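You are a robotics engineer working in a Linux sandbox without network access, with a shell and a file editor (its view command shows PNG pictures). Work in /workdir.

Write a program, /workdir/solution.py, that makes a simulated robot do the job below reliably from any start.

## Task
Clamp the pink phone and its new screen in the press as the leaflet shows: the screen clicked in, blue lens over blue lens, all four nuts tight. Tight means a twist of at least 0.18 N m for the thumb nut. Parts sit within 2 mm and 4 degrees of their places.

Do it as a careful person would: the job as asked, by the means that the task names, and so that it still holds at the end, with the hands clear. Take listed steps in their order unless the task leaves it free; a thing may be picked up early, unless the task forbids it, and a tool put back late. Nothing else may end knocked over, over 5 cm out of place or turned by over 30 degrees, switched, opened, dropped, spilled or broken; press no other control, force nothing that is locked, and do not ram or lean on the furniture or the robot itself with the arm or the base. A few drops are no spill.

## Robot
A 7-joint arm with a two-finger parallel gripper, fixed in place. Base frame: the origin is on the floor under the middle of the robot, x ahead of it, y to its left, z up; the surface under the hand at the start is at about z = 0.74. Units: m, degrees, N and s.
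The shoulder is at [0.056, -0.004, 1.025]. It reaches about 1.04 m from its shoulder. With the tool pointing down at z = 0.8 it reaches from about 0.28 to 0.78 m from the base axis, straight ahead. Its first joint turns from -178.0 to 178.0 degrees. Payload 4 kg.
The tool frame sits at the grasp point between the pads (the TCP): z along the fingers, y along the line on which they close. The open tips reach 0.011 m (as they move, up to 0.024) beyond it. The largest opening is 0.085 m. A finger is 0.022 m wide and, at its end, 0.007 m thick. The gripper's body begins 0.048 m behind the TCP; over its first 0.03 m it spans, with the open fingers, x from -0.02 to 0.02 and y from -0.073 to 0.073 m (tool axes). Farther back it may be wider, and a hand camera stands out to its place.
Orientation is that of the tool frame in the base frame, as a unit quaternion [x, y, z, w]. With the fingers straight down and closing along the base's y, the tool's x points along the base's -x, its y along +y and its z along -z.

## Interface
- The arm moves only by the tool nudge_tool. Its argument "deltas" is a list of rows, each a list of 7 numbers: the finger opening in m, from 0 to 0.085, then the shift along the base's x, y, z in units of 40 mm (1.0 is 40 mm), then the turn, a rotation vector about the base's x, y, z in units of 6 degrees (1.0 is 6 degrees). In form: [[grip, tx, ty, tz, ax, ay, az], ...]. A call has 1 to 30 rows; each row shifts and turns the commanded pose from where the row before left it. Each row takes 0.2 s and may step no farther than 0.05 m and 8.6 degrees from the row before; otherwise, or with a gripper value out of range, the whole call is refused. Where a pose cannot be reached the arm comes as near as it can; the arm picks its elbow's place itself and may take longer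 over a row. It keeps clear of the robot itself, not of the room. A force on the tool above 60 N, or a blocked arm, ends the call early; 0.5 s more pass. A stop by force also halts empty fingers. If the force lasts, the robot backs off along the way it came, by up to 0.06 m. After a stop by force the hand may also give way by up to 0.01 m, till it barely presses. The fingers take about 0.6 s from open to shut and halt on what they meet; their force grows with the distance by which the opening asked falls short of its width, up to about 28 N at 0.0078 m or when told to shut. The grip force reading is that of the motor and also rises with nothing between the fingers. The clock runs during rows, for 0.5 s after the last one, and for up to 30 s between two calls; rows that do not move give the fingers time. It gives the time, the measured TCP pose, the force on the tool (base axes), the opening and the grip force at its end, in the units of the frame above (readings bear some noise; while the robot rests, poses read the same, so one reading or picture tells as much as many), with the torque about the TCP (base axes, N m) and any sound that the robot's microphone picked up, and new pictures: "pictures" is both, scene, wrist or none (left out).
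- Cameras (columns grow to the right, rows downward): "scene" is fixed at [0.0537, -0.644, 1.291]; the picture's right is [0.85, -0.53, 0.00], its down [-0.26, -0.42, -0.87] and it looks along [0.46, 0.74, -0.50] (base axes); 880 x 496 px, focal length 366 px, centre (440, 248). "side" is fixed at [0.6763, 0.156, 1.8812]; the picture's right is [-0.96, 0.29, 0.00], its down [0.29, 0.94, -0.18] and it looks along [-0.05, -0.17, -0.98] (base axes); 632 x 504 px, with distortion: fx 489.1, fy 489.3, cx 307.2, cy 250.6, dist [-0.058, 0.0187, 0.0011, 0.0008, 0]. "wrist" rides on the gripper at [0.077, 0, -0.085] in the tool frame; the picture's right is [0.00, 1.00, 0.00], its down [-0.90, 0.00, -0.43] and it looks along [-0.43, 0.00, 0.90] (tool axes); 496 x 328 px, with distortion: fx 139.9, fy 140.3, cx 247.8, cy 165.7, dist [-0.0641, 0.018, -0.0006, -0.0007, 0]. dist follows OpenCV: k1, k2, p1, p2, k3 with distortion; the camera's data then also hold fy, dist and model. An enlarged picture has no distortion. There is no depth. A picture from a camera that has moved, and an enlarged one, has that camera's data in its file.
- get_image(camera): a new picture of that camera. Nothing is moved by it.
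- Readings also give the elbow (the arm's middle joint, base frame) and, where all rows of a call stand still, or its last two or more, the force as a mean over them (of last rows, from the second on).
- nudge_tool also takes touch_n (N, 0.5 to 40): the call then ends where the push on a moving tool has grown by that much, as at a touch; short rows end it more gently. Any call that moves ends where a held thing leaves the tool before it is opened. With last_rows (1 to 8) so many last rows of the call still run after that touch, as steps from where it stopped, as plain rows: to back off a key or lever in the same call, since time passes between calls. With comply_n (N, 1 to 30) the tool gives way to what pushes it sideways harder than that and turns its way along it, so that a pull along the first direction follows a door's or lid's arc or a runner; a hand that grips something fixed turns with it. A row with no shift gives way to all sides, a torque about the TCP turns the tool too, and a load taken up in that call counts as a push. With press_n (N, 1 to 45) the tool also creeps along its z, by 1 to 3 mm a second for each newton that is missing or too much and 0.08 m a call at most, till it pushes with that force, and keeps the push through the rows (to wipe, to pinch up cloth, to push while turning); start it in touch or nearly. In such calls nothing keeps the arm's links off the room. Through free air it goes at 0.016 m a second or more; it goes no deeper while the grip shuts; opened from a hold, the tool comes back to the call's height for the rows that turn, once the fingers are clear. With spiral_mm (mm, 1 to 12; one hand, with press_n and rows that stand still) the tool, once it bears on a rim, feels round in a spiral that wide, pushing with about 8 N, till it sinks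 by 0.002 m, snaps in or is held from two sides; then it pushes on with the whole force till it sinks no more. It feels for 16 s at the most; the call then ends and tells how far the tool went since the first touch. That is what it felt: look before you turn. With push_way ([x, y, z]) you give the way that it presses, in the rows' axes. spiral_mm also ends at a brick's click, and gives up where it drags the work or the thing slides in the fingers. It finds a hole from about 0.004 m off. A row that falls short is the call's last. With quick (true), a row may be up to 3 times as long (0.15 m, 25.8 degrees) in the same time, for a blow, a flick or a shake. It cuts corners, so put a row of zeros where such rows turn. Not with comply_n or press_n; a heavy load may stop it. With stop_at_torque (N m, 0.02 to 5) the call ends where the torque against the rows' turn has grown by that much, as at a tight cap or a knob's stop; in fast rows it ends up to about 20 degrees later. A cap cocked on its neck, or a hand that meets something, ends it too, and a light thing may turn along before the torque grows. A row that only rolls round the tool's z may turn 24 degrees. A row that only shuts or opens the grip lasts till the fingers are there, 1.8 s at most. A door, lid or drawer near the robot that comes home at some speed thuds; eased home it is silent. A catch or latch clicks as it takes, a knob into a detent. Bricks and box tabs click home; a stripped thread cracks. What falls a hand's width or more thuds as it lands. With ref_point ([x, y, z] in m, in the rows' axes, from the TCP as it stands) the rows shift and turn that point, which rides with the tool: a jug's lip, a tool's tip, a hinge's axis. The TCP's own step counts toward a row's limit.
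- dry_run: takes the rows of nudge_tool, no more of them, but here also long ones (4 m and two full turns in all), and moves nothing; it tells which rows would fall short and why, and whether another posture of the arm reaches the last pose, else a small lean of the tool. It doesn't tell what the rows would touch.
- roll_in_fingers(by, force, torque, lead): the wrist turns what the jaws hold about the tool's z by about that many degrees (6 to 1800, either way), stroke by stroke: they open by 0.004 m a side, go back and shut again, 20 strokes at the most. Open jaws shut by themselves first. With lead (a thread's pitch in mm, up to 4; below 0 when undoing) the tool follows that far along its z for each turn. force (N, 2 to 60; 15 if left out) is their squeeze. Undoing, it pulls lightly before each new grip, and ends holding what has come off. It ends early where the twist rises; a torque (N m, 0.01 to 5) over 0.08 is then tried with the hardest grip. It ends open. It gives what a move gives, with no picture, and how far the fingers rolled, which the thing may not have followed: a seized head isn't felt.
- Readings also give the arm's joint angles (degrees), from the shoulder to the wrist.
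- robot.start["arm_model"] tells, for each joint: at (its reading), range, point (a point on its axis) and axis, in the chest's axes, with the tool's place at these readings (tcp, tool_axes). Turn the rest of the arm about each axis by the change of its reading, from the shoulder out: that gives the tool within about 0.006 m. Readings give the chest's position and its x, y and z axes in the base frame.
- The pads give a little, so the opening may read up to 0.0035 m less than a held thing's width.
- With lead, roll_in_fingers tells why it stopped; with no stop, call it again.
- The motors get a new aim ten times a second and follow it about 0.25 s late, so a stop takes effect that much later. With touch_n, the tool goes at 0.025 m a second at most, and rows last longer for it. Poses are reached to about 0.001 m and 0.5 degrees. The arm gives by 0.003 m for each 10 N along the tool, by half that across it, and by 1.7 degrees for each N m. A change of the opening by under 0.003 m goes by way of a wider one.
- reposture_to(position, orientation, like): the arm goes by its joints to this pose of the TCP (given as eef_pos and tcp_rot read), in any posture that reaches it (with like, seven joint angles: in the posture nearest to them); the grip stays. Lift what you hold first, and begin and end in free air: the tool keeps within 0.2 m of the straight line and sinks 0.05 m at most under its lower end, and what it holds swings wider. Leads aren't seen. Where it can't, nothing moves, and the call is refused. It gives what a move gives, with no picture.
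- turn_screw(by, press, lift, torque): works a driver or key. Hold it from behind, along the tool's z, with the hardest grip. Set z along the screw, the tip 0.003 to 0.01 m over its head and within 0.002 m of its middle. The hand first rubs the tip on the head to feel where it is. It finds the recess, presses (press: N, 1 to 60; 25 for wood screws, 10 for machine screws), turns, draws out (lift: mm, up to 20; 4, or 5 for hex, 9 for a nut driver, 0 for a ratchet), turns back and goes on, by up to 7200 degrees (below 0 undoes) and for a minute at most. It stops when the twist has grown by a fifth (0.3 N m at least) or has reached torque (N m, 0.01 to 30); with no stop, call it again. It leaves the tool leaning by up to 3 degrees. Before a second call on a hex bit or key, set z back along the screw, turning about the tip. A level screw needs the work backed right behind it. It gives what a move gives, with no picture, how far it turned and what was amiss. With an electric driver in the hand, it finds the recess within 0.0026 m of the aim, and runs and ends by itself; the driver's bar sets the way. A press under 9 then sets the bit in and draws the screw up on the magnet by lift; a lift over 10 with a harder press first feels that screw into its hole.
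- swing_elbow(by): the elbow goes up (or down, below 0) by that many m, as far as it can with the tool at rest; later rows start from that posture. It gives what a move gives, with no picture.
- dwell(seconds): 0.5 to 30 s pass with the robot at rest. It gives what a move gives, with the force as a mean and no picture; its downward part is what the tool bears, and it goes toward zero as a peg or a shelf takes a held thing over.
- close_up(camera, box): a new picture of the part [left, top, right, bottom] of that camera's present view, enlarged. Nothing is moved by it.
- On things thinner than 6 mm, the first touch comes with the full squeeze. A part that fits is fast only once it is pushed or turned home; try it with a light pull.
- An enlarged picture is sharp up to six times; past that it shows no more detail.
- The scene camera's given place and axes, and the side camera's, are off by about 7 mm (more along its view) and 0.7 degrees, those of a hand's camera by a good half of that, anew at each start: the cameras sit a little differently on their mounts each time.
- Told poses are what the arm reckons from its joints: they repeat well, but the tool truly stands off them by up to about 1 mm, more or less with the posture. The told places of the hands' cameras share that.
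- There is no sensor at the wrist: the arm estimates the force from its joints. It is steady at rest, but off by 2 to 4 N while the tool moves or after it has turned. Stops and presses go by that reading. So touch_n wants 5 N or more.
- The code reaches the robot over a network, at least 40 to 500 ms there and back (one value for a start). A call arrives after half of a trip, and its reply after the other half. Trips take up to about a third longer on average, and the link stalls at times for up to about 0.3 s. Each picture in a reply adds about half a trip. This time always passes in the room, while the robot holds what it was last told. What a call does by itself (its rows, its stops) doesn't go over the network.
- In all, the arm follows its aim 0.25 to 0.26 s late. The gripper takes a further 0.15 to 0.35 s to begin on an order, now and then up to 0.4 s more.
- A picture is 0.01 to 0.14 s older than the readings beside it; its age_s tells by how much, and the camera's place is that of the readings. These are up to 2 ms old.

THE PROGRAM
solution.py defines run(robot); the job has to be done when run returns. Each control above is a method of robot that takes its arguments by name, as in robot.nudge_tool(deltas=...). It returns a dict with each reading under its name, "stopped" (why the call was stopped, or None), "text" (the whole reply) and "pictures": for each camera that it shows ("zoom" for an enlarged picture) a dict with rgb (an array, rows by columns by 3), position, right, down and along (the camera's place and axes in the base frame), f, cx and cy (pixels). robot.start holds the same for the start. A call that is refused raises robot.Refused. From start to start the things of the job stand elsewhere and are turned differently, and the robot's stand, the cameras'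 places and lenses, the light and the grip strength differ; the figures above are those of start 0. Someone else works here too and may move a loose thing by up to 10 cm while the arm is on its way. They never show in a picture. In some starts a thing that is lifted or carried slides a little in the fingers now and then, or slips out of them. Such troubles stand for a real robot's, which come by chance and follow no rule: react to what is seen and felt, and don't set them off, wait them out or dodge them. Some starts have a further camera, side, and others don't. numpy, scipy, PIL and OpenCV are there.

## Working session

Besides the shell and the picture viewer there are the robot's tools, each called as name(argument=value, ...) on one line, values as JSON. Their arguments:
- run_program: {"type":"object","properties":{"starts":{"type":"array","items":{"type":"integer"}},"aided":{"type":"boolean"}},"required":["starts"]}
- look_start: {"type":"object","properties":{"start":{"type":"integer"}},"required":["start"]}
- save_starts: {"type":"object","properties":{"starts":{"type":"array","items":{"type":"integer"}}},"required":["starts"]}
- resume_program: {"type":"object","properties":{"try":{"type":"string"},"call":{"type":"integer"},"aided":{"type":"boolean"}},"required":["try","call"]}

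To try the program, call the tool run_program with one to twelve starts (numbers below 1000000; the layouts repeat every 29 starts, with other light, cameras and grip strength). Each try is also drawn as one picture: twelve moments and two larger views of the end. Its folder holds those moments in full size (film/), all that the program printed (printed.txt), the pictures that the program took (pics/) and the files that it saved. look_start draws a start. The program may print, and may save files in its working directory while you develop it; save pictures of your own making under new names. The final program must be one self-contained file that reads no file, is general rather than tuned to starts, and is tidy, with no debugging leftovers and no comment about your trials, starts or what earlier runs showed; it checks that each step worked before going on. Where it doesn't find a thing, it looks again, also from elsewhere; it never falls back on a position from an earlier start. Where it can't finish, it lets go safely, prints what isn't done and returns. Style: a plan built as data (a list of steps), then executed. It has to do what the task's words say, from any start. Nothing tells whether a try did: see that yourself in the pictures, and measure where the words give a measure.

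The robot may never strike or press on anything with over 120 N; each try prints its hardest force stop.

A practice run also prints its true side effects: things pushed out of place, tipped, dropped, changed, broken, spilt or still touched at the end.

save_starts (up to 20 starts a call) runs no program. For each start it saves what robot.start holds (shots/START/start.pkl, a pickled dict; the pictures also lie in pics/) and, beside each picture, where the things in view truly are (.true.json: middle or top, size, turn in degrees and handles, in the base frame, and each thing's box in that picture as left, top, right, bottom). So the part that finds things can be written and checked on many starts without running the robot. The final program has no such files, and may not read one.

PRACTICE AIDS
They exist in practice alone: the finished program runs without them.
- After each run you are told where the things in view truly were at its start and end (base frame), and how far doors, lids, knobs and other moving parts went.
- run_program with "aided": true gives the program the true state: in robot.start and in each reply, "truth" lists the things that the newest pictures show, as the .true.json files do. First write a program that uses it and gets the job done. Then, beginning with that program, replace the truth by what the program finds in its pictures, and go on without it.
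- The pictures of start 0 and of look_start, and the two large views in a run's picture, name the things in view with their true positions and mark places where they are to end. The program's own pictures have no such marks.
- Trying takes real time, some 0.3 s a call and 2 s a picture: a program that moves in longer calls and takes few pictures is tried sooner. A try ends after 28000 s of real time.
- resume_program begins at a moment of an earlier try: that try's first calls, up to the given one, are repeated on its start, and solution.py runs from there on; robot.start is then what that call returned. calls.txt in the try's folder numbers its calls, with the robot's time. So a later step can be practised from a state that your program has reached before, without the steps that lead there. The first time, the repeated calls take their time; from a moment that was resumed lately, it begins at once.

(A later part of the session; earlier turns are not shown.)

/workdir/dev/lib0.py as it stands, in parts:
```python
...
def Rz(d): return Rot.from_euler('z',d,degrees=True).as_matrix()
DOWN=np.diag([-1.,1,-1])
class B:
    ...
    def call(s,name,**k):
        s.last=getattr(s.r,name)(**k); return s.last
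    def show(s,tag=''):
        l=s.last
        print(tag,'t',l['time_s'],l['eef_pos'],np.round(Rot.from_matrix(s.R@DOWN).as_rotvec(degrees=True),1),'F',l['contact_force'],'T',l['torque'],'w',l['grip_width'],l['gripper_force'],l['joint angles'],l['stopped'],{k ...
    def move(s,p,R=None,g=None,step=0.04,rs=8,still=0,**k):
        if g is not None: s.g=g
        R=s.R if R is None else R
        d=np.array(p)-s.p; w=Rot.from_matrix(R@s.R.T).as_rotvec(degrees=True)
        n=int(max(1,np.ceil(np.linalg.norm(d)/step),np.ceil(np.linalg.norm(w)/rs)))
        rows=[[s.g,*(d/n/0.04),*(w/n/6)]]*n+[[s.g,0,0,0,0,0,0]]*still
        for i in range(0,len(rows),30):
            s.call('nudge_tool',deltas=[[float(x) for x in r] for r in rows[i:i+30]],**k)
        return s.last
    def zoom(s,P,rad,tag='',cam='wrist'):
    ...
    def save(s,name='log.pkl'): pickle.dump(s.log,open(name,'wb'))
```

```bash
cd /workdir; head -c 4200 runs/003_start0/printed.txt; ls runs/003_start0 runs/003_start0/pics; ls
```

```text
/workdir/runs/003_start0 ['.link', 'solution.py', 'printed.txt', 'pics']
view 0 0.3 t 2.6 [0.7018, -0.0442, 0.9664] [0. 0. 0.] F [0.2, 0.0, -0.6] T [0.0, 0.14, -0.09] w 0.0853 0.0 [-19.6, 61.9, -65.4, 39.0, 54.0, 97.8, 164.3] None {'mean force': [-0.61, -0.5, -1.17], "joints allow a turn about the tool's z of": [360.0, -10.0]}
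taken dict_keys(['stopped', 'text', 'taken', 'pictures']) {'position': array([ 0.6252, -0.0445,  1.0511]), 'right': array([-0.001 ,  1.    ,  0.0017]), 'down': array([9.030e-01, 1.000e-04, 4.297e-01]), 'along': array([ 0.4297,  0.002 , -0.903 ]), 'f': 139.9, 'cx': 247.8, 'cy': 165.7, 'fy': 140.3, 'dist': array([-0.0641,  0.018 , -0.0006, -0.0007,  0.    ]), 'model': 'radial', 'age_s': 0.024}
view 0 0.2 t 4.5 [0.703, -0.0454, 0.8675] [0. 0. 0.] F [-2.4, -1.6, -2.5] T [0.31, -0.31, -0.08] w 0.0853 0.1 [-23.3, 67.3, -64.1, 50.7, 56.2, 86.1, 159.1] None {'mean force': [-2.58, -1.25, -1.79], "joints allow a turn about the tool's z of": [360.0, -20.0]}
view 45 0.2 t 7.2 [0.6874, -0.0107, 0.8668] [ 0.1 -0.2 28.8] F [-1.2, -2.5, -1.8] T [0.5, -0.16, -0.19] w 0.0853 0.0 [-23.8, 81.5, -101.5, 56.5, 89.1, 104.1, 175.1] None {'out of reach, approached as far as the arm can': 'row 5 (row 5: joint 7 at its end (1 is at the shoulder); short by 0.009 m and 7.0 degrees)', "joints allow a turn about the tool's z of": [350.0, 0.0]}
view 90 0.2 t 8.2 [0.6863, -0.0115, 0.8669] [ 0.1 -0.1 29.2] F [-1.2, -1.5, 1.9] T [0.46, -0.13, -0.17] w 0.0853 0.1 [-23.9, 82.1, -102.7, 56.7, 90.1, 104.8, 175.5] None {'out of reach, approached as far as the arm can': 'row 1 (row 1: joint 7 at its end (1 is at the shoulder); short by 0.009 m and 7.0 degrees)', "joints allow a turn about the tool's z of": [350.0, 0.0]}
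view 135 0.2 t 9.4 [0.6849, -0.0122, 0.8652] [ 0.1 -0.1 29.2] F [-0.8, -2.1, -1.5] T [0.46, -0.05, -0.28] w 0.0853 0.0 [-24.1, 82.2, -102.6, 57.3, 90.1, 104.7, 175.2] None {'out of reach, approached as far as the arm can': 'row 1 (row 1: joint 7 at its end (1 is at the shoulder); short by 0.008 m and 7.0 degrees)', "joints allow a turn about the tool's z of": [350.0, 0.0]}
view 180 0.2 t 10.4 [0.6849, -0.0121, 0.8652] [ 0.1 -0.1 29.2] F [-1.1, -1.0, -0.6] T [0.3, -0.12, -0.27] w 0.0853 0.0 [-24.1, 82.2, -102.6, 57.2, 90.1, 104.7, 175.2] None {'out of reach, approached as far as the arm can': 'row 1 (row 1: joint 7 at its end (1 is at the shoulder); short by 0.007 m and 8.0 degrees)', "joints allow a turn about the tool's z of": [350.0, 0.0]}
view 90 0.2 t 11.8 [0.6845, -0.013, 0.8653] [ 0.1 -0.1 29.2] F [-1.9, -1.5, -0.2] T [0.27, -0.14, -0.2] w 0.0853 0.0 [-24.3, 82.2, -102.6, 57.4, 90.0, 104.7, 175.2] None {'out of reach, approached as far as the arm can': 'row 1 (row 1: joint 7 at its end (1 is at the shoulder); short by 0.009 m and 7.0 degrees)', "joints allow a turn about the tool's z of": [350.0, 0.0]}
view 16 0.16 t 14.0 [0.6364, 0.1915, 0.8296] [ 0.1 -0.1 16.1] F [-0.7, -2.4, -1.4] T [0.49, -0.16, -0.09] w 0.0853 0.0 [-8.2, 82.7, -96.4, 65.0, 86.0, 98.6, 138.5] None {'mean force': [-0.17, -1.62, -1.32], "joints allow a turn about the tool's z of": [320.0, -30.0]}
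view 16 0.16 t 16.9 [0.6766, 0.3823, 0.83] [ 0.   0.1 16.1] F [-0.6, -1.4, -0.3] T [0.37, -0.14, -0.1] w 0.0853 0.1 [32.2, 82.0, -90.4, 1.1, 90.2, 98.1, 162.8] None {'out of reach, approached as far as the arm can': 'row 6 (row 6: joint 4 at its end (1 is at the shoulder); short by 0.011 m and 0.0 degrees)', "joints allow a turn about the tool's z of": [330.0, -10.0]}
view 16 0.2 t 21.7 [0.5253, -0.1594, 0.8711] [ 0.1 -0.2 16.1] F [-1.8, -0.2, -0.7] T [0.21, -0.2, -0.16] w 0.0853 0.0 [-55.6, 78.9, -101.8, 90.7, 78.5, 101.3, 158.8] None {'mean force': [-1.5, -0.83, -0.83], "joints allow a turn about the tool's z of": [360.0, -10.0]}
view 16 0.14 t 23.1 [0.5246, -0.1589, 0.8097] [ 0.1  0.  15.6] F [0.5, 0.3, 1.2] T [0.1, 0.18, -0.15] w 0.0853 0.0 [-56.1, 84.3, -97.7, 93.9, 83.6, 97.3, 157.1] None {'mean force': [-0.28, -0.63, -0.24], "joints allow a turn about the tool's z of": [360.0, -10.0]}
view 16 0.2 t 24.9 [0.6245, -0.2058, 0.8343] [ 0.2  0.1 15.6] F [-0.9, -1.1, -1.3] T [0.27, -0.06, -0.07] w 0.0853 0.1 [-46.0, 86.5, -104.8, 66.1, 92.6, 105.1, 175.5] Noruns/003_start0:
calls.txt
film
film.png
log.pkl
pics
printed.txt
solution.py

runs/003_start0/pics:
000_scene.json
000_scene.png
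000_side.json
000_side.png
000_wrist.json
000_wrist.png
002_zoom.json
002_zoom.png
003_wrist.json
003_wrist.png
005_zoom.json
005_zoom.png
006_zoom.json
006_zoom.png
007_zoom.json
007_zoom.png
009_zoom.json
009_zoom.png
011_zoom.json
011_zoom.png
013_zoom.json
013_zoom.png
014_zoom.json
014_zoom.png
016_zoom.json
016_zoom.png
019_zoom.json
019_zoom.png
020_zoom.json
020_zoom.png
023_zoom.json
023_zoom.png
024_zoom.json
024_zoom.png
025_zoom.json
025_zoom.png
028_zoom.json
028_zoom.png
032_zoom.json
032_zoom.png
035_zoom.json
035_zoom.png
dev
pics
runs
shots
solution.py
start0
```

```bash
cd /workdir; cat > dev/mont.py <<'E'
import sys
from PIL import Image, ImageDraw
out=sys.argv[1]; nc=int(sys.argv[2]); sc=float(sys.argv[3]); fs=sys.argv[4:]
ims=[Image.open(f).convert('RGB') for f in fs]
W=int(max(i.size[0] for i in ims)*sc); H=int(max(i.size[1] for i in ims)*sc)
M=Image.new('RGB',(W*nc,H*((len(ims)-1)//nc+1)))
for i,im in enumerate(ims):
    im=im.resize((int(im.size[0]*sc),int(im.size[1]*sc)),Image.LANCZOS); ImageDraw.Draw(im).text((3,3),fs[i].split('/')[-1],fill=(255,255,0))
    M.paste(im,((i%nc)*W,(i//nc)*H))
M.save(out)
E
cd runs/003_start0/pics; python3 /workdir/dev/mont.py /workdir/pics/a.png 3 1.25 002_zoom.png 005_zoom.png 006_zoom.png 007_zoom.png 009_zoom.png 011_zoom.png 023_zoom.png 024_zoom.png 025_zoom.png 028_zoom.png 032_zoom.png 035_zoom.png; cat 024_zoom.json; python3 -c "
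from PIL import Image
print(Image.open('024_zoom.png').size)"
```

```text
{"position": [0.5625, 0.1697, 0.9137], "right": [-0.2781, 0.9606, 0.0047], "down": [0.8667, 0.2488, 0.4325], "along": [0.4143, 0.1244, -0.9016], "f": 1124.1, "cx": 630.2, "cy": 668.1, "age_s": 0.042}(496, 324)
```

View /workdir/pics/a.png

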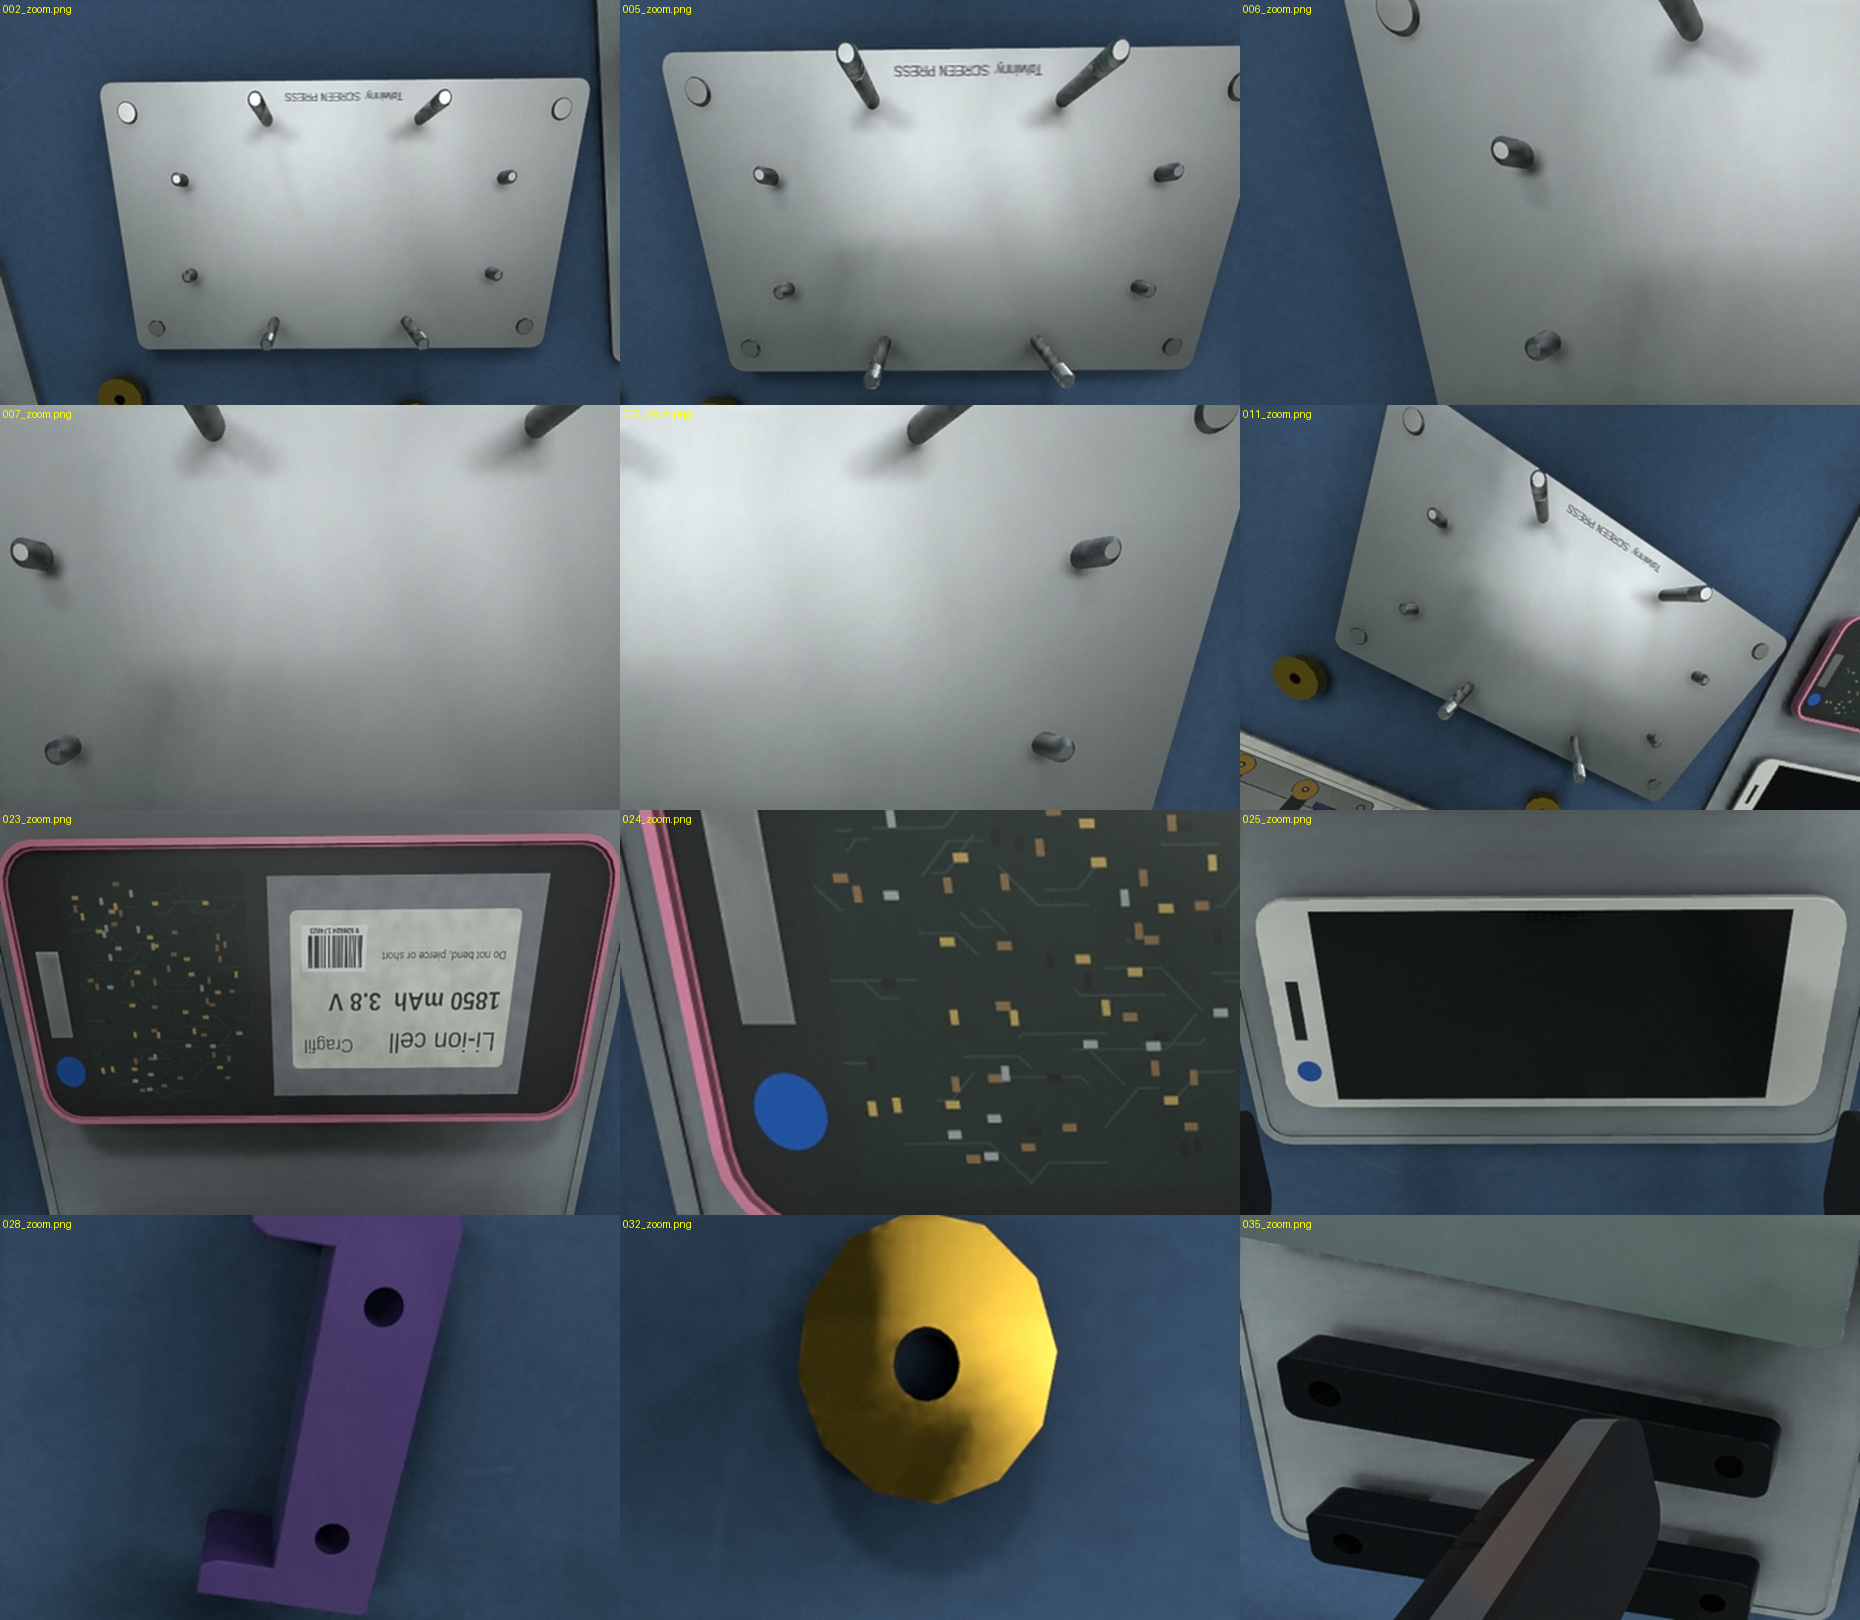

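View /workdir/runs/003_start0/pics/014_zoom.png

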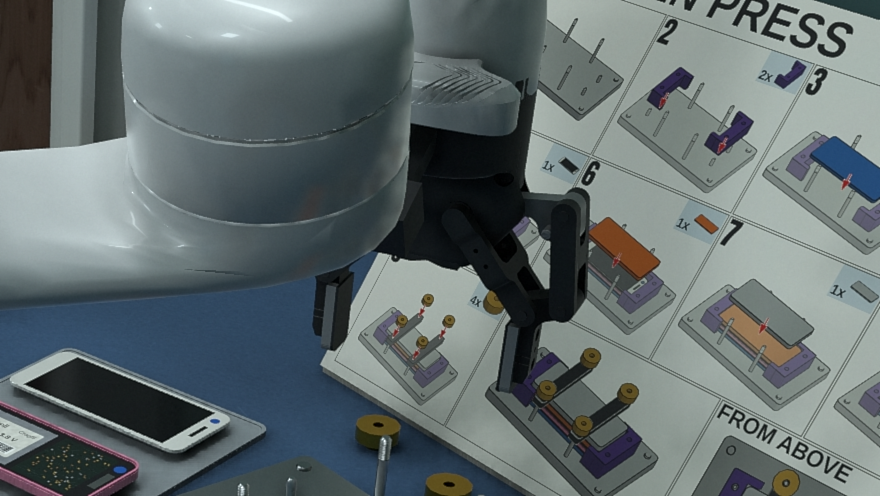

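```bash
cd /workdir && cat >> dev/lib0.py <<'E'

from scipy.optimize import least_squares
class Kin:
    def __init__(s,start):
        m=start['arm_model']; s.at=np.radians(m['at']); s.lim=np.radians(m['range'])
        A=np.array(start['chest axes']).T; c=np.array(start['chest position'])
        s.pt=np.array(m['point'])@A.T+c; ax=np.array(m['axis'])@A.T; s.ax=ax/np.linalg.norm(ax,axis=1)[:,None]
        s.p0=A@m['tcp']+c; s.R0=Rot.from_quat(start['tcp_rot']).as_matrix()
    def fk(s,q):
        R=np.eye(3); t=np.zeros(3); P=[];A=[]
        for M,pt,ax in zip(Rot.from_rotvec(s.ax*(q-s.at)[:,None]).as_matrix(),s.pt,s.ax):
            P.append(R@pt+t); A.append(R@ax)
            t=t+R@(pt-M@pt); R=R@M
        return R@s.p0+t,R@s.R0,np.array(P),np.array(A)
    def ik(s,p,R):
        az=np.arctan2(p[1],p[0]-0.06); psi=np.arctan2(-R[1,0],-R[0,0])
        q7=(np.pi+psi-az+np.pi)%(2*np.pi)-np.pi
        q0=np.clip([az,0.8,0,1.0,0,1.2,q7],s.lim[:,0]+0.1,s.lim[:,1]-0.1)
        def f(q):
            pp,RR,_,_=s.fk(q)
            return np.r_[(pp-p)*10,Rot.from_matrix(RR@R.T).as_rotvec()*3,0.02*q[2]]
        r=least_squares(f,q0,bounds=(s.lim[:,0]+0.04,s.lim[:,1]-0.04))
        return np.degrees(r.x),np.linalg.norm(r.fun[:6])/10
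def repost(b,p,R):
    if not hasattr(b,'kin'): b.kin=Kin(b.r.start)
    q,e=b.kin.ik(np.array(p),R)
    b.call('reposture_to',position=[float(x) for x in p],orientation=Rot.from_matrix(R).as_quat().tolist(),like=q.tolist())
    return q,e
E
cat > solution.py <<'E'
import sys,os,time
sys.path.insert(0,'/workdir/dev')
from lib0 import *
def run(robot):
    b=B(robot)
    C=np.array([0.625,-0.03,0.752])
    def view(P,yaw,h,off=0.077,tilt=0,how='rep'):
        R=Rz(yaw)@DOWN@Rot.from_euler('y',tilt,degrees=True).as_matrix()
        cam=np.array(P)+[0,0,h]+(0.077-off)*(Rz(yaw)@DOWN)[:,0]
        p=cam-R@[0.077,0,-0.085]
        if how=='rep':
            q,e=repost(b,p,R); print('ik',np.round(q,1),e)
        else: b.move(p,R,still=2)
        b.show(f'view {yaw} {h} {np.round(p,4)}')
    view(C,-60,0.30); 
    view(C,-90,0.22); b.zoom(C,0.13,'press')
    b.zoom(b.p+[0,0,0.05],0.12,'hand','scene')
    view(C,-135,0.22,how='n'); b.zoom(C,0.13,'press')
    view(C,-180,0.22,how='n'); b.zoom(C,0.10,'press')
    b.zoom(b.p+[0,0,0.05],0.12,'hand','scene')
    view(C,-180,0.32,how='n'); b.zoom(C,0.10,'press')
    view(C,-225,0.22,how='n'); b.zoom(C,0.13,'press')
    view(C,-270,0.22,how='n'); b.zoom(C,0.13,'press')
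    view(C,-300,0.22,how='n'); b.zoom(C,0.13,'press')
    view(C,-270,0.2,off=-0.05,how='n'); b.zoom(C,0.12,'press')
    for P in ([0.577,0.002,0.78],[0.673,-0.062,0.78],[0.645,-0.108,0.758],[0.605,-0.108,0.758]):
        b.zoom(P,0.03,'pin')
    view(C,-180,0.2,off=-0.05,how='n'); b.zoom(C,0.10,'press')
    for P in ([0.577,0.002,0.78],[0.673,-0.062,0.78],[0.645,-0.108,0.758],[0.645,0.05,0.758]):
        b.zoom(P,0.03,'pin')
    # finger tip touches on the table
    R=Rz(-90)@DOWN
    b.move([0.45,-0.02,0.87],R)
    for g in (0.085,0.07,0.056,0.04,0.026,0.0):
        b.move([0.45,-0.02,0.77],R,g=g,still=4); b.show(f'pre {g}')
        b.move([0.45,-0.02,0.742],R,step=0.001,touch_n=6); b.show(f'touch {g}')
        b.call('dwell',seconds=0.5); b.show('dwell')
        b.call('nudge_tool',deltas=[[g,0,0,0,0,0,0]]*3); b.show('still')
        b.move(b.p+[0,0,0.01],R)
    b.save()
E
```

```text
(no output)
```

run_program(starts=[0], aided=true)

```text
start 0: the program ran to its end; ended at 81 s after 60 calls; force stops 0; side effects: none; picture: runs/004_start0/film.png
truly, at the start (base frame, m): end stop middle [0.837, -0.378, 0.752], turned -176.0 degrees; end stop middle [0.651, 0.385, 0.752], turned 97.0 degrees; silicone bed middle [0.478, 0.146, 0.754], turned -74.0 degrees; pink phone body middle [0.563, 0.17, 0.755], turned -74.0 degrees; pressing pad middle [0.539, -0.301, 0.754], turned -88.0 degrees; pressure plate middle [0.627, -0.297, 0.755], turned -88.0 degrees; cross bar middle [0.693, -0.295, 0.756], turned -88.0 degrees; cross bar middle [0.741, -0.293, 0.756], turned -88.0 degrees; white phone screen middle [0.647, 0.195, 0.752], turned -74.0 degrees; thumb nut middle [0.748, 0.015, 0.747], turned 57.0 degrees; thumb nut middle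 [0.451, -0.18, 0.747], turned -130.0 degrees; thumb nut middle [0.76, 0.088, 0.747], turned 87.0 degrees; thumb nut middle [0.732, -0.159, 0.747], turned -105.0 degrees; phone parts board middle [0.563, 0.17, 0.745], turned -74.0 degrees
truly, at the end (base frame, m): end stop middle [0.837, -0.378, 0.752], turned -176.0 degrees; end stop middle [0.651, 0.385, 0.752], turned 97.0 degrees; silicone bed middle [0.478, 0.146, 0.754], turned -74.0 degrees; pink phone body middle [0.563, 0.17, 0.755], turned -74.0 degrees; pressing pad middle [0.539, -0.301, 0.754], turned -88.0 degrees; pressure plate middle [0.627, -0.297, 0.755], turned -88.0 degrees; cross bar middle [0.693, -0.295, 0.756], turned -88.0 degrees; cross bar middle [0.741, -0.293, 0.756], turned -88.0 degrees; white phone screen middle [0.647, 0.195, 0.752], turned -74.0 degrees; thumb nut middle [0.748, 0.015, 0.747], turned 57.0 degrees; thumb nut middle [0.451, -0.18, 0.747], turned -130.0 degrees; thumb nut middle [0.76, 0.088, 0.747], turned 87.0 degrees; thumb nut middle [0.732, -0.159, 0.747], turned -105.0 degrees; phone parts board middle [0.563, 0.17, 0.745], turned -74.0 degrees; press parts board middle [0.627, -0.297, 0.745], turned -88.0 degrees; screen press leaflet middle [0.889, -0.03, 0.873], turned -90.0 degrees
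, -150.0]}
pre 0.026 t 67.8 [0.4505, -0.02, 0.7697] [ -0.   -0.  -90.2] F [0.6, 1.4, 1.5] T [-0.3, 0.13, 0.19] w 0.0265 0.1 [-5.4, 37.0, -3.2, 116.9, 4.3, 26.2, 88.9] None {'mean force': [0.15, 1.11, 2.57], "joints allow a turn about the tool's z of": [330.0, -150.0]}
touch 0.026 t 70.3 [0.4505, -0.0203, 0.7637] [ -0.1   0.1 -89.7] F [-0.2, -2.8, -0.2] T [0.38, -0.06, -0.06] w 0.0265 0.0 [-5.5, 37.9, -3.2, 117.0, 4.6, 25.3, 89.1] stopped in row 9: the force on the tool changed by as much as was asked; the commanded pose now lies on the row's line, as far along as the tool got {"joints allow a turn about the tool's z of": [330.0, -150.0], 'stopped in row 9': "the force on the tool changed by as much as was asked; the commanded pose now lies on the row's line, as far along as the tool got"}
dwell t 71.4 [0.4506, -0.0203, 0.7637] [  0.    0.  -89.7] F [-0.3, -2.3, -0.6] T [0.36, -0.05, -0.06] w 0.0265 0.1 [-5.5, 37.9, -3.2, 117.0, 4.6, 25.3, 89.1] None {'mean force': [-0.33, -2.55, -0.47]}
still t 72.6 [0.4506, -0.0203, 0.7637] [  0.    0.  -89.7] F [-0.1, -2.3, -0.5] T [0.33, -0.04, -0.08] w 0.0265 0.1 [-5.5, 37.9, -3.2, 117.0, 4.6, 25.3, 89.1] None {'mean force': [-0.06, -2.16, -0.29], "joints allow a turn about the tool's z of": [330.0, -150.0]}
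pre 0.0 t 75.1 [0.4502, -0.0204, 0.7705] [ -0.1   0.1 -90.2] F [-1.3, -0.5, 0.2] T [0.29, -0.16, -0.07] w 0.0 20.7 [-5.6, 36.9, -3.3, 116.8, 4.5, 26.5, 88.7] None {'mean force': [-1.11, -0.76, 0.32], "joints allow a turn about the tool's z of": [330.0, -150.0]}
touch 0.0 t 78.0 [0.4502, -0.0198, 0.7638] [  0.1  -0.4 -90.2] F [0.8, -2.0, 0.2] T [0.11, 0.09, 0.02] w 0.0 21.1 [-5.1, 37.7, -2.9, 117.4, 4.8, 24.7, 88.2] stopped in row 11: the force on the tool changed by as much as was asked; the commanded pose now lies on the row's line, as far along as the tool got {"joints allow a turn about the tool's z of": [330.0, -150.0], 'stopped in row 11': "the force on the tool changed by as much as was asked; the commanded pose now lies on the row's line, as far along as the tool got"}
dwell t 79.1 [0.4504, -0.0197, 0.7638] [  0.1  -0.4 -90.2] F [1.4, -2.4, 0.7] T [0.15, 0.2, 0.0] w 0.0 21.1 [-5.0, 37.7, -2.9, 117.4, 4.8, 24.7, 88.2] None {'mean force': [1.21, -2.46, 0.67]}
still t 80.3 [0.4504, -0.0197, 0.7638] [  0.1  -0.4 -90.2] F [1.2, -2.4, 0.9] T [0.16, 0.16, 0.0] w 0.0 21.4 [-5.0, 37.7, -2.9, 117.4, 4.8, 24.7, 88.2] None {'mean force': [1.46, -2.27, 0.76], "joints allow a turn about the tool's z of": [330.0, -150.0]}
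```

```bash
cd /workdir; sed -e 's/{.*//' -e 's/stopped in row \([0-9]*\).*/STOP\1/' runs/004_start0/printed.txt | grep -v -e ^dwell -e ^still; cd runs/004_start0/pics; ls *zoom.png | tr '\n' ' '; python3 /workdir/dev/mont.py /workdir/pics/a.png 4 0.9 $(ls *zoom.png | sed -e 2d -e 5d | head -16)
```

```text
ik [ -9.2  45.4  -0.   52.5  -0.   82.  129.2] 4.276911391279699e-15
view -60 0.3 [ 0.6635 -0.0967  0.967 ] t 4.5 [0.6634, -0.0968, 0.9672] [  0.1  -0.2 -60. ] F [-0.4, 0.8, -2.5] T [-0.05, 0.0, 0.01] w 0.0853 0.0 [-9.9, 45.3, -1.4, 52.8, 0.9, 81.8, 128.8] None 
ik [-10.9  43.6  -0.   71.5  -0.   64.9 100.8] 4.978500175619892e-15
view -90 0.22 [ 0.625 -0.107  0.887] t 6.8 [0.6249, -0.1075, 0.8868] [ -0.1   0.1 -90.1] F [-0.8, -1.5, -1.2] T [0.46, -0.04, 0.18] w 0.0853 0.0 [-11.3, 43.8, -0.9, 71.1, 0.8, 65.3, 100.3] None 
view -135 0.22 [ 0.5706 -0.0844  0.887 ] t 9.3 [0.57, -0.0843, 0.887] [-0.00e+00 -1.00e-01 -1.35e+02] F [0.4, 0.0, -1.7] T [0.04, 0.17, 0.08] w 0.0853 0.1 [-3.6, 36.5, 9.6, 85.9, -6.6, 58.1, 59.8] None 
view -180 0.22 [ 0.548 -0.03   0.887] t 11.8 [0.5478, -0.0299, 0.8865] [   0.4   -0.  -179.9] F [0.3, -2.1, 0.6] T [0.27, 0.15, 0.05] w 0.0853 0.1 [9.5, 33.9, 20.5, 92.4, -13.7, 56.0, 15.6] None 
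view -180 0.32 [ 0.548 -0.03   0.987] t 13.9 [0.5484, -0.0303, 0.9878] [  -0.4   -0.4 -179.9] F [1.8, -1.2, -0.9] T [0.3, 0.3, 0.04] w 0.0853 0.0 [11.3, 28.1, 23.7, 82.1, -11.2, 72.4, 13.4] None 
view -225 0.22 [0.5706 0.0244 0.887 ] t 16.3 [0.5707, 0.0243, 0.8863] [  0.    0.  134.8] F [-1.0, 0.3, 0.5] T [-0.11, -0.13, 0.16] w 0.0853 0.0 [21.3, 38.2, 31.3, 87.6, -21.7, 60.4, -29.9] None 
view -270 0.22 [0.625 0.047 0.887] t 18.7 [0.6255, 0.0472, 0.8875] [-0.1  0.1 90.2] F [-2.4, 0.3, 0.4] T [-0.04, -0.25, 0.13] w 0.0853 0.0 [26.1, 47.2, 42.1, 74.5, -31.3, 69.9, -72.5] None 
view -300 0.22 [0.6635 0.0367 0.887 ] t 20.7 [0.6633, 0.0369, 0.8869] [-0.1 -0.2 59.8] F [-1.8, 0.1, -0.4] T [-0.08, -0.19, 0.16] w 0.0853 0.0 [24.2, 53.0, 47.4, 64.9, -37.2, 76.2, -100.9] None 
view -270 0.2 [ 0.625 -0.08   0.867] t 22.8 [0.6247, -0.08, 0.8673] [ 0.1 -0.1 90. ] F [1.3, -0.1, -0.9] T [0.05, 0.33, 0.06] w 0.0853 0.1 [12.5, 48.7, 41.0, 75.2, -32.4, 67.8, -59.1] None 
view -180 0.2 [ 0.675 -0.03   0.867] t 27.1 [0.6758, -0.0297, 0.867] [   0.2   -0.  -179.9] F [1.3, -1.3, -0.2] T [0.02, 0.37, 0.09] w 0.0853 0.1 [6.1, 51.0, 20.1, 62.0, -16.5, 69.5, 12.8] None 
pre 0.085 t 33.1 [0.4504, -0.0202, 0.7701] [  0.    0.1 -89.8] F [1.9, 1.0, 2.0] T [-0.26, 0.4, 0.04] w 0.0853 0.2 [-5.0, 37.0, -2.5, 116.8, 3.2, 26.4, 90.3] None 
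touch 0.085 t 38.8 [0.4508, -0.02, 0.7506] [ -0.   -0.  -90.1] F [-2.6, 0.4, -1.0] T [0.21, -0.48, -0.05] w 0.0853 0.4 [-4.7, 39.6, -2.2, 117.2, 3.6, 23.2, 89.6] STOP25
pre 0.07 t 43.5 [0.4501, -0.0202, 0.7704] [ -0.   -0.  -90.1] F [-2.0, 0.0, -3.9] T [0.03, -0.38, 0.01] w 0.0705 0.0 [-5.1, 36.9, -2.7, 117.0, 3.6, 26.3, 89.6] None 
touch 0.07 t 47.5 [0.4502, -0.0203, 0.7559] [ -0.   -0.  -90.1] F [-1.4, -0.8, 3.6] T [0.16, -0.3, 0.13] w 0.0705 0.0 [-5.0, 38.9, -2.5, 117.2, 3.9, 24.0, 89.3] STOP17
pre 0.056 t 52.3 [0.4494, -0.0202, 0.7702] [ -0.   -0.  -90.1] F [-0.1, 0.3, -1.0] T [-0.08, 0.12, -0.07] w 0.0564 0.1 [-5.2, 36.9, -2.9, 117.0, 3.8, 26.2, 89.3] None 
touch 0.056 t 55.5 [0.4506, -0.0197, 0.7593] [ -0.   -0.  -90.1] F [-1.1, -2.4, 2.2] T [0.38, -0.18, 0.12] w 0.0564 0.1 [-5.1, 38.4, -2.7, 117.1, 4.1, 24.6, 89.1] STOP13
pre 0.04 t 60.3 [0.4505, -0.0199, 0.7697] [ -0.1   0.1 -90.2] F [-0.2, -0.2, 0.7] T [0.2, -0.18, -0.02] w 0.0405 0.1 [-5.3, 37.0, -3.0, 116.8, 4.1, 26.3, 89.1] None 
touch 0.04 t 63.0 [0.45, -0.0199, 0.7621] [ -0.1   0.1 -90.2] F [-0.6, -2.5, 2.8] T [0.25, 0.0, 0.19] w 0.0405 0.0 [-5.2, 38.0, -2.9, 117.1, 4.2, 25.1, 88.9] STOP10
pre 0.026 t 67.8 [0.4505, -0.02, 0.7697] [ -0.   -0.  -90.2] F [0.6, 1.4, 1.5] T [-0.3, 0.13, 0.19] w 0.0265 0.1 [-5.4, 37.0, -3.2, 116.9, 4.3, 26.2, 88.9] None 
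touch 0.026 t 70.3 [0.4505, -0.0203, 0.7637] [ -0.1   0.1 -89.7] F [-0.2, -2.8, -0.2] T [0.38, -0.06, -0.06] w 0.0265 0.0 [-5.5, 37.9, -3.2, 117.0, 4.6, 25.3, 89.1] STOP9
pre 0.0 t 75.1 [0.4502, -0.0204, 0.7705] [ -0.1   0.1 -90.2] F [-1.3, -0.5, 0.2] T [0.29, -0.16, -0.07] w 0.0 20.7 [-5.6, 36.9, -3.3, 116.8, 4.5, 26.5, 88.7] None 
touch 0.0 t 78.0 [0.4502, -0.0198, 0.7638] [  0.1  -0.4 -90.2] F [0.8, -2.0, 0.2] T [0.11, 0.09, 0.02] w 0.0 21.1 [-5.1, 37.7, -2.9, 117.4, 4.8, 24.7, 88.2] STOP11
004_zoom.png 005_zoom.png 007_zoom.png 010_zoom.png 011_zoom.png 013_zoom.png 015_zoom.png 018_zoom.png 020_zoom.png 022_zoom.png 023_zoom.png 024_zoom.png 025_zoom.png 026_zoom.png 029_zoom.png 030_zoom.png 031_zoom.png 032_zoom.png 033_zoom.png 
```

View /workdir/pics/a.png

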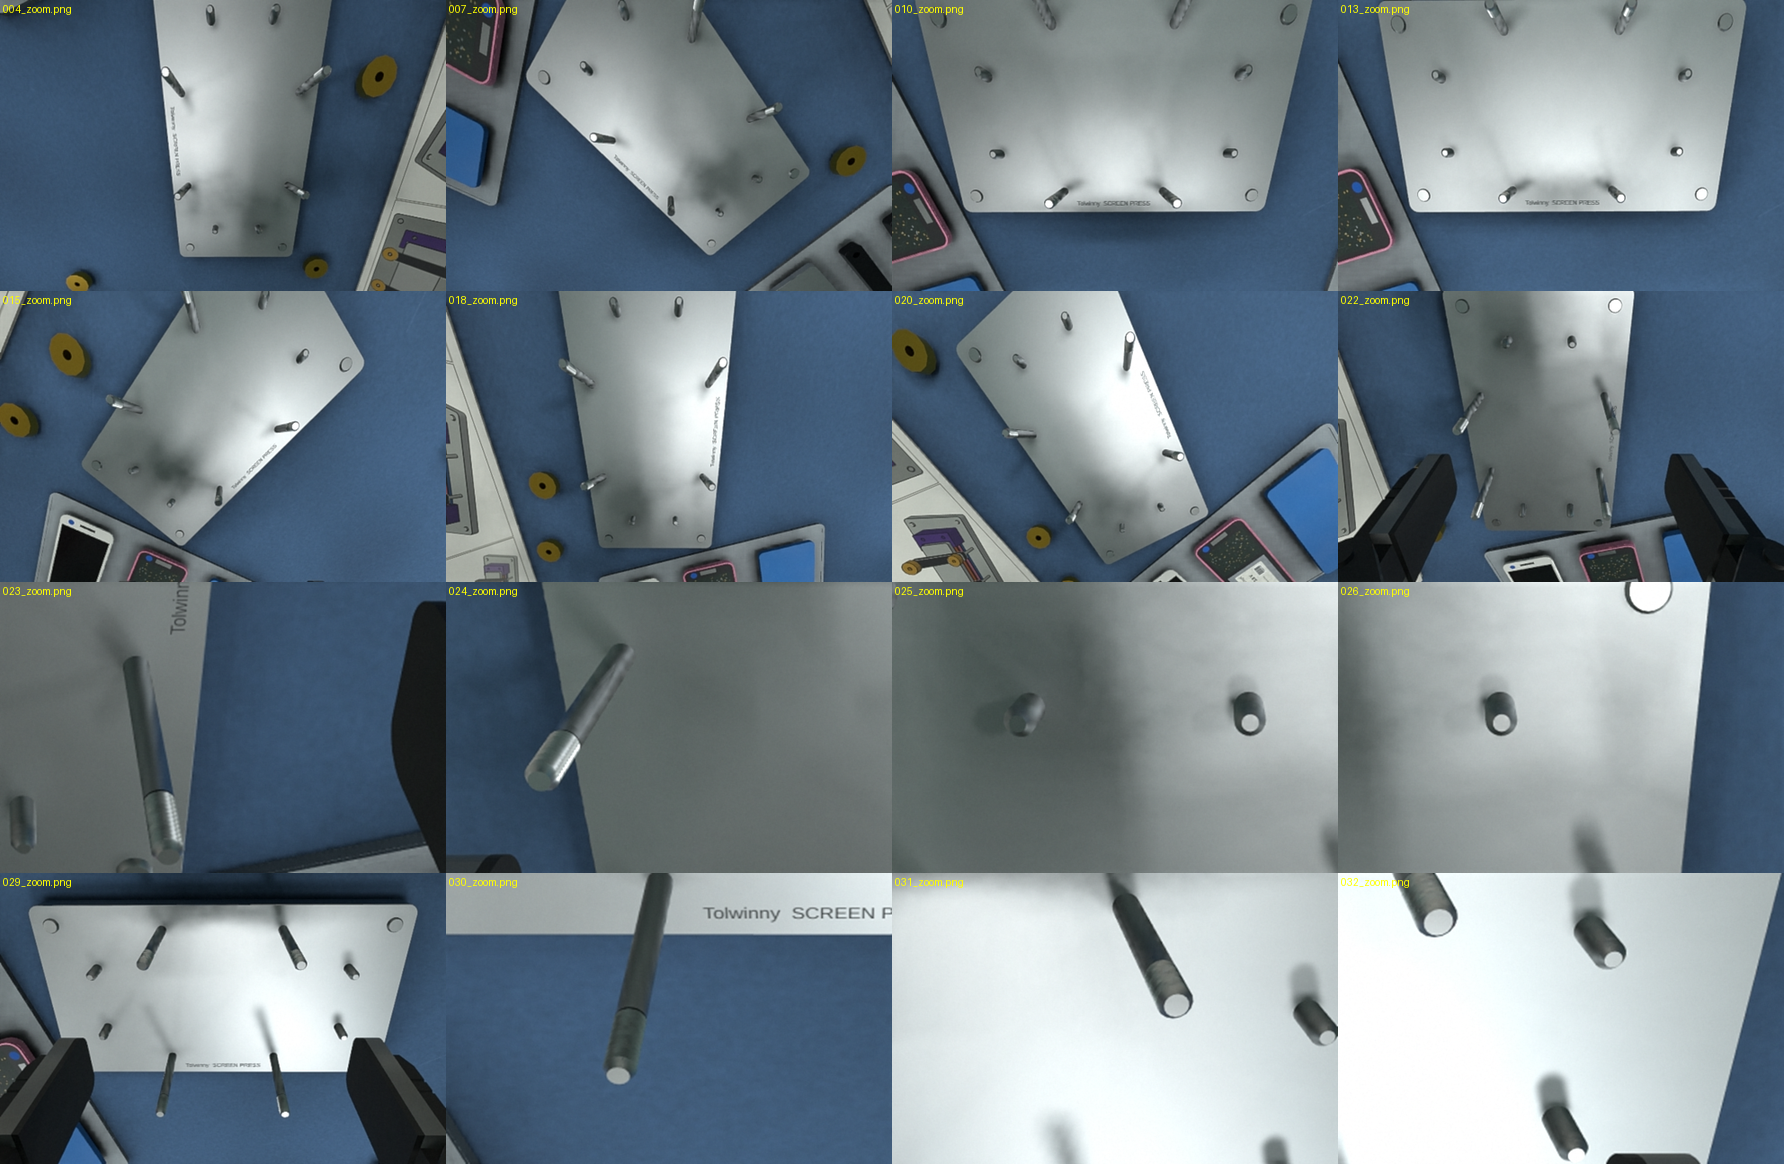

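```bash
cd /workdir && cat > dev/vis0.py <<'E'
import numpy as np, cv2, pickle
from scipy.spatial.transform import Rotation as Rot
from scipy.optimize import least_squares
from scipy.ndimage import gaussian_filter1d
class View:
    def __init__(s,pic):
        s.rgb=np.ascontiguousarray(pic['rgb']).astype(np.float32); s.o=np.array(pic['position']); A=np.array([pic['right'],pic['down'],pic['along']])
        s.A=Rot.from_matrix(A).as_matrix(); s.f=pic['f']; s.c=np.array([pic['cx'],pic['cy']])-0.5
    def pose(s,m):
        return s.o+s.A.T@m[:3], Rot.from_rotvec(m[3:6]).as_matrix()@s.A
    def proj(s,X,m):
        o,A=s.pose(m); V=(np.asarray(X)-o)@A.T
        return V[...,:2]/V[...,2:]*s.f+s.c
    def back(s,uv,z,m):
        o,A=s.pose(m); d=np.r_[(np.array(uv)-s.c)/s.f,1]@A
        return o+d*(z-o[2])/d[2]
    def ortho(s,c,yaw,size,res,m):
        W,H=int(size[0]/res),int(size[1]/res)
        gx,gy=np.meshgrid((np.arange(W)-(W-1)/2)*res,-(np.arange(H)-(H-1)/2)*res)
        X=np.stack([gx,gy,0*gx],-1)@Rot.from_euler('z',yaw,degrees=True).as_matrix().T+c
        uv=s.proj(X,m).astype(np.float32)
        return cv2.remap(s.rgb,uv[...,0],uv[...,1],cv2.INTER_CUBIC).clip(0,255).astype(np.uint8)
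def rect_edges(L,W,r,n=30):
    P=[];T=[]
    for sg in (-1,1):
        for t in np.linspace(-1,1,n): P.append([t*(L/2-r),sg*W/2,0]);T.append([-sg,0,0])
        for t in np.linspace(-1,1,n*2//3): P.append([sg*L/2,t*(W/2-r),0]);T.append([0,sg,0])
    return np.array(P),np.array(T,float)
def search(v,X,T,m,rng):
    p=v.proj(X,m); t=v.proj(X+T*1e-4,m)-p; t/=np.linalg.norm(t,axis=1)[:,None]; n=np.c_[t[:,1],-t[:,0]]
    k=np.arange(-rng-3,rng+3.01,0.5)
    G=(p[:,None,None]+k[None,:,None,None]*n[:,None,None]+np.array([-1.5,0,1.5])[None,None,:,None]*t[:,None,None]).astype(np.float32).reshape(len(p),-1,2)
    prof=cv2.remap(v.rgb,G[...,0].copy(),G[...,1].copy(),cv2.INTER_LINEAR,borderValue=(np.nan,)*3).reshape(len(p),len(k),3,3).mean(2)
    g=np.linalg.norm(gaussian_filter1d(prof,1.2,axis=1,order=1),axis=2)*2
    ok=np.isfinite(g).all(1); g=np.nan_to_num(g); g[:,:5]=0;g[:,-5:]=0
    i=g.argmax(1).clip(1,len(k)-2); r=np.arange(len(p)); a,b,c=g[r,i-1],g[r,i],g[r,i+1]
    d=k[i]+0.25*(a-c)/(a-2*b+c-1e-9)
    return p+d[:,None]*n,n,ok&(b>5)
def place(P,x,y,z,yaw): return P@Rot.from_euler('z',yaw).as_matrix().T+[x,y,z]
E
cat > dev/cal0.py <<'E'
from vis0 import *
logs=pickle.load(open('/workdir/runs/004_start0/log.pkl','rb'))
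l3=pickle.load(open('/workdir/runs/003_start0/log.pkl','rb'))
V=[View(l['pic']) for l in logs if l['tag']=='press'][:7]+[View(l3[i]['pic']) for i in (0,1,5)]
x=np.array([0,0,0,0,0,0, 0.625,-0.03,0.752,np.pi/2,0.22,0.13])
def model(x):
    P,T=rect_edges(x[10],x[11],0.012); return place(P,*x[6:10]),place(T,0,0,0,x[9])
for rng in (20,12,6,3,3):
    X,T=model(x); M=[search(v,X,T,x[:6],rng) for v in V]
    def res(x,split=False):
        X,_=model(x); r=[(((v.proj(X,x[:6])-m)*n).sum(1))[ok] for v,(m,n,ok) in zip(V,M)]
        return r if split else np.r_[np.concatenate(r),x[:3]/0.004*0.3,(x[8]-0.752)*3000]
    x=least_squares(res,x,loss='cauchy',f_scale=rng/6,x_scale=1e-3).x
    print(np.round(x[:3]*1e3,2),np.round(np.degrees(x[3:6]),2),np.round(x[6:],4),np.round([np.median(abs(r)) for r in res(x,True)],2))
print('offset in tool axes',logs[0]['R'].T@V[0].A.T@x[:3])
np.save('/workdir/dev/cal0.npy',x)
for v in V:
    X,T=model(x); m,n,ok=search(v,X,T,x[:6],3)
    def r1(y): 
        xx=x.copy(); xx[6:10]=y; return (((v.proj(model(xx)[0],x[:6])-m)*n).sum(1))[ok]
    r=least_squares(r1,x[6:10],loss='cauchy',f_scale=0.3,x_scale=1e-3)
    print(np.round((r.x-x[6:10])*[1e3,1e3,1e3,57.3],2),np.round(np.median(abs(r.fun)),2),ok.sum())
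E
cd dev; python3 cal0.py
```

```text
[ 1.75 -1.02 11.88] [ 0.24  1.18 -1.54] [ 0.6394 -0.0297  0.752   1.5431  0.2257  0.1238] [0.41 0.81 0.71 0.21 0.76 0.5  0.09 0.26 0.49 0.14]
[ 1.54 -0.91 11.7 ] [ 0.34  1.03 -1.3 ] [ 0.6399 -0.0296  0.752   1.55    0.2261  0.1239] [0.13 0.13 0.16 0.23 0.2  0.21 0.15 0.1  0.09 0.13]
[ 1.55 -0.87 11.69] [ 0.34  0.99 -1.22] [ 0.6399 -0.0296  0.752   1.5517  0.2261  0.1239] [0.12 0.14 0.17 0.22 0.2  0.21 0.11 0.09 0.11 0.13]
[ 1.55 -0.88 11.71] [ 0.33  1.   -1.24] [ 0.6399 -0.0296  0.752   1.5511  0.2261  0.1239] [0.1  0.14 0.17 0.19 0.19 0.21 0.1  0.09 0.11 0.12]
[ 1.56 -0.88 11.71] [ 0.33  1.   -1.24] [ 0.6399 -0.0296  0.752   1.5512  0.2261  0.1239] [0.11 0.13 0.18 0.19 0.2  0.21 0.1  0.09 0.11 0.12]
offset in tool axes [-0.00423396  0.00153987  0.01095532]
[-0.07  0.16  0.24 -0.05] 0.03 75
[-0.06 -0.2   0.07 -0.03] 0.05 81
[ 0.2  -0.    0.09 -0.02] 0.05 70
[-0.09  0.14 -0.04 -0.03] 0.04 70
[-0.05 -0.34  0.07 -0.09] 0.06 81
[ 0.12 -0.42  0.22 -0.05] 0.04 76
[-0.08  0.   -0.03 -0.01] 0.07 85
[-0.01  0.05 -0.04  0.02] 0.06 100
[ 0.08 -0.04  0.    0.05] 0.09 90
[-0.07  0.05 -0.05  0.02] 0.05 96
```

```bash
cd /workdir/dev && cat > cal1.py <<'E'
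from vis0 import *
x0=np.load('cal0.npy'); mt=x0[:6]
logs=pickle.load(open('/workdir/runs/004_start0/log.pkl','rb'))
l3=pickle.load(open('/workdir/runs/003_start0/log.pkl','rb'))
print([l['tag'] for l in l3])
def fit(v,x,L,W,r):
    P,T=rect_edges(L,W,r)
    for rng in (30,20,12,6,3):
        m,n,ok=search(v,place(P,*x),place(T,0,0,0,x[3]),mt,rng)
        f=least_squares(lambda y:((v.proj(place(P,*y),mt)-m)*n).sum(1)[ok],x,loss='cauchy',f_scale=rng/6,x_scale=1e-3); x=f.x
    print(np.round(x[:3],4),np.degrees(x[3]),np.median(abs(f.fun)),ok.sum()); return x
ph=[View(l['pic']) for l in l3 if l['tag']=='phone']; sc=[View(l['pic']) for l in l3 if l['tag']=='screen'][0]
xp=fit(ph[0],np.array([0.563,0.17,0.759,np.radians(-74)]),0.136,0.059,0.01)
xs=fit(sc,np.array([0.647,0.195,0.754,np.radians(-74)]),0.133,0.056,0.01)
from PIL import Image
a=ph[0].ortho(xp[:3],np.degrees(xp[3]),(0.15,0.07),1e-4,mt); b=sc.ortho(xs[:3],np.degrees(xs[3]),(0.15,0.07),1e-4,mt)
Image.fromarray(np.vstack([a,b])).save('/workdir/pics/a.png')
E
python3 cal1.py
```

```text
['press', 'press', 'press', 'press', 'press', 'press', 'press', 'hand', 'press', 'press', 'hand', 'phone', 'phone', 'screen', 'stop', 'nut', 'bar']
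[0.0206 2.1996 0.8757] -254.00428179858744 nan 0
[0.6577 0.1887 0.736 ] -75.06445044974879 0.1085782438192385 98
numpy/_core/fromnumeric.py:3860: RuntimeWarning: Mean of empty slice.
  return _methods._mean(a, axis=axis, dtype=dtype,
numpy/_core/_methods.py:144: RuntimeWarning: invalid value encountered in scalar divide
  ret = ret.dtype.type(ret / rcount)
```

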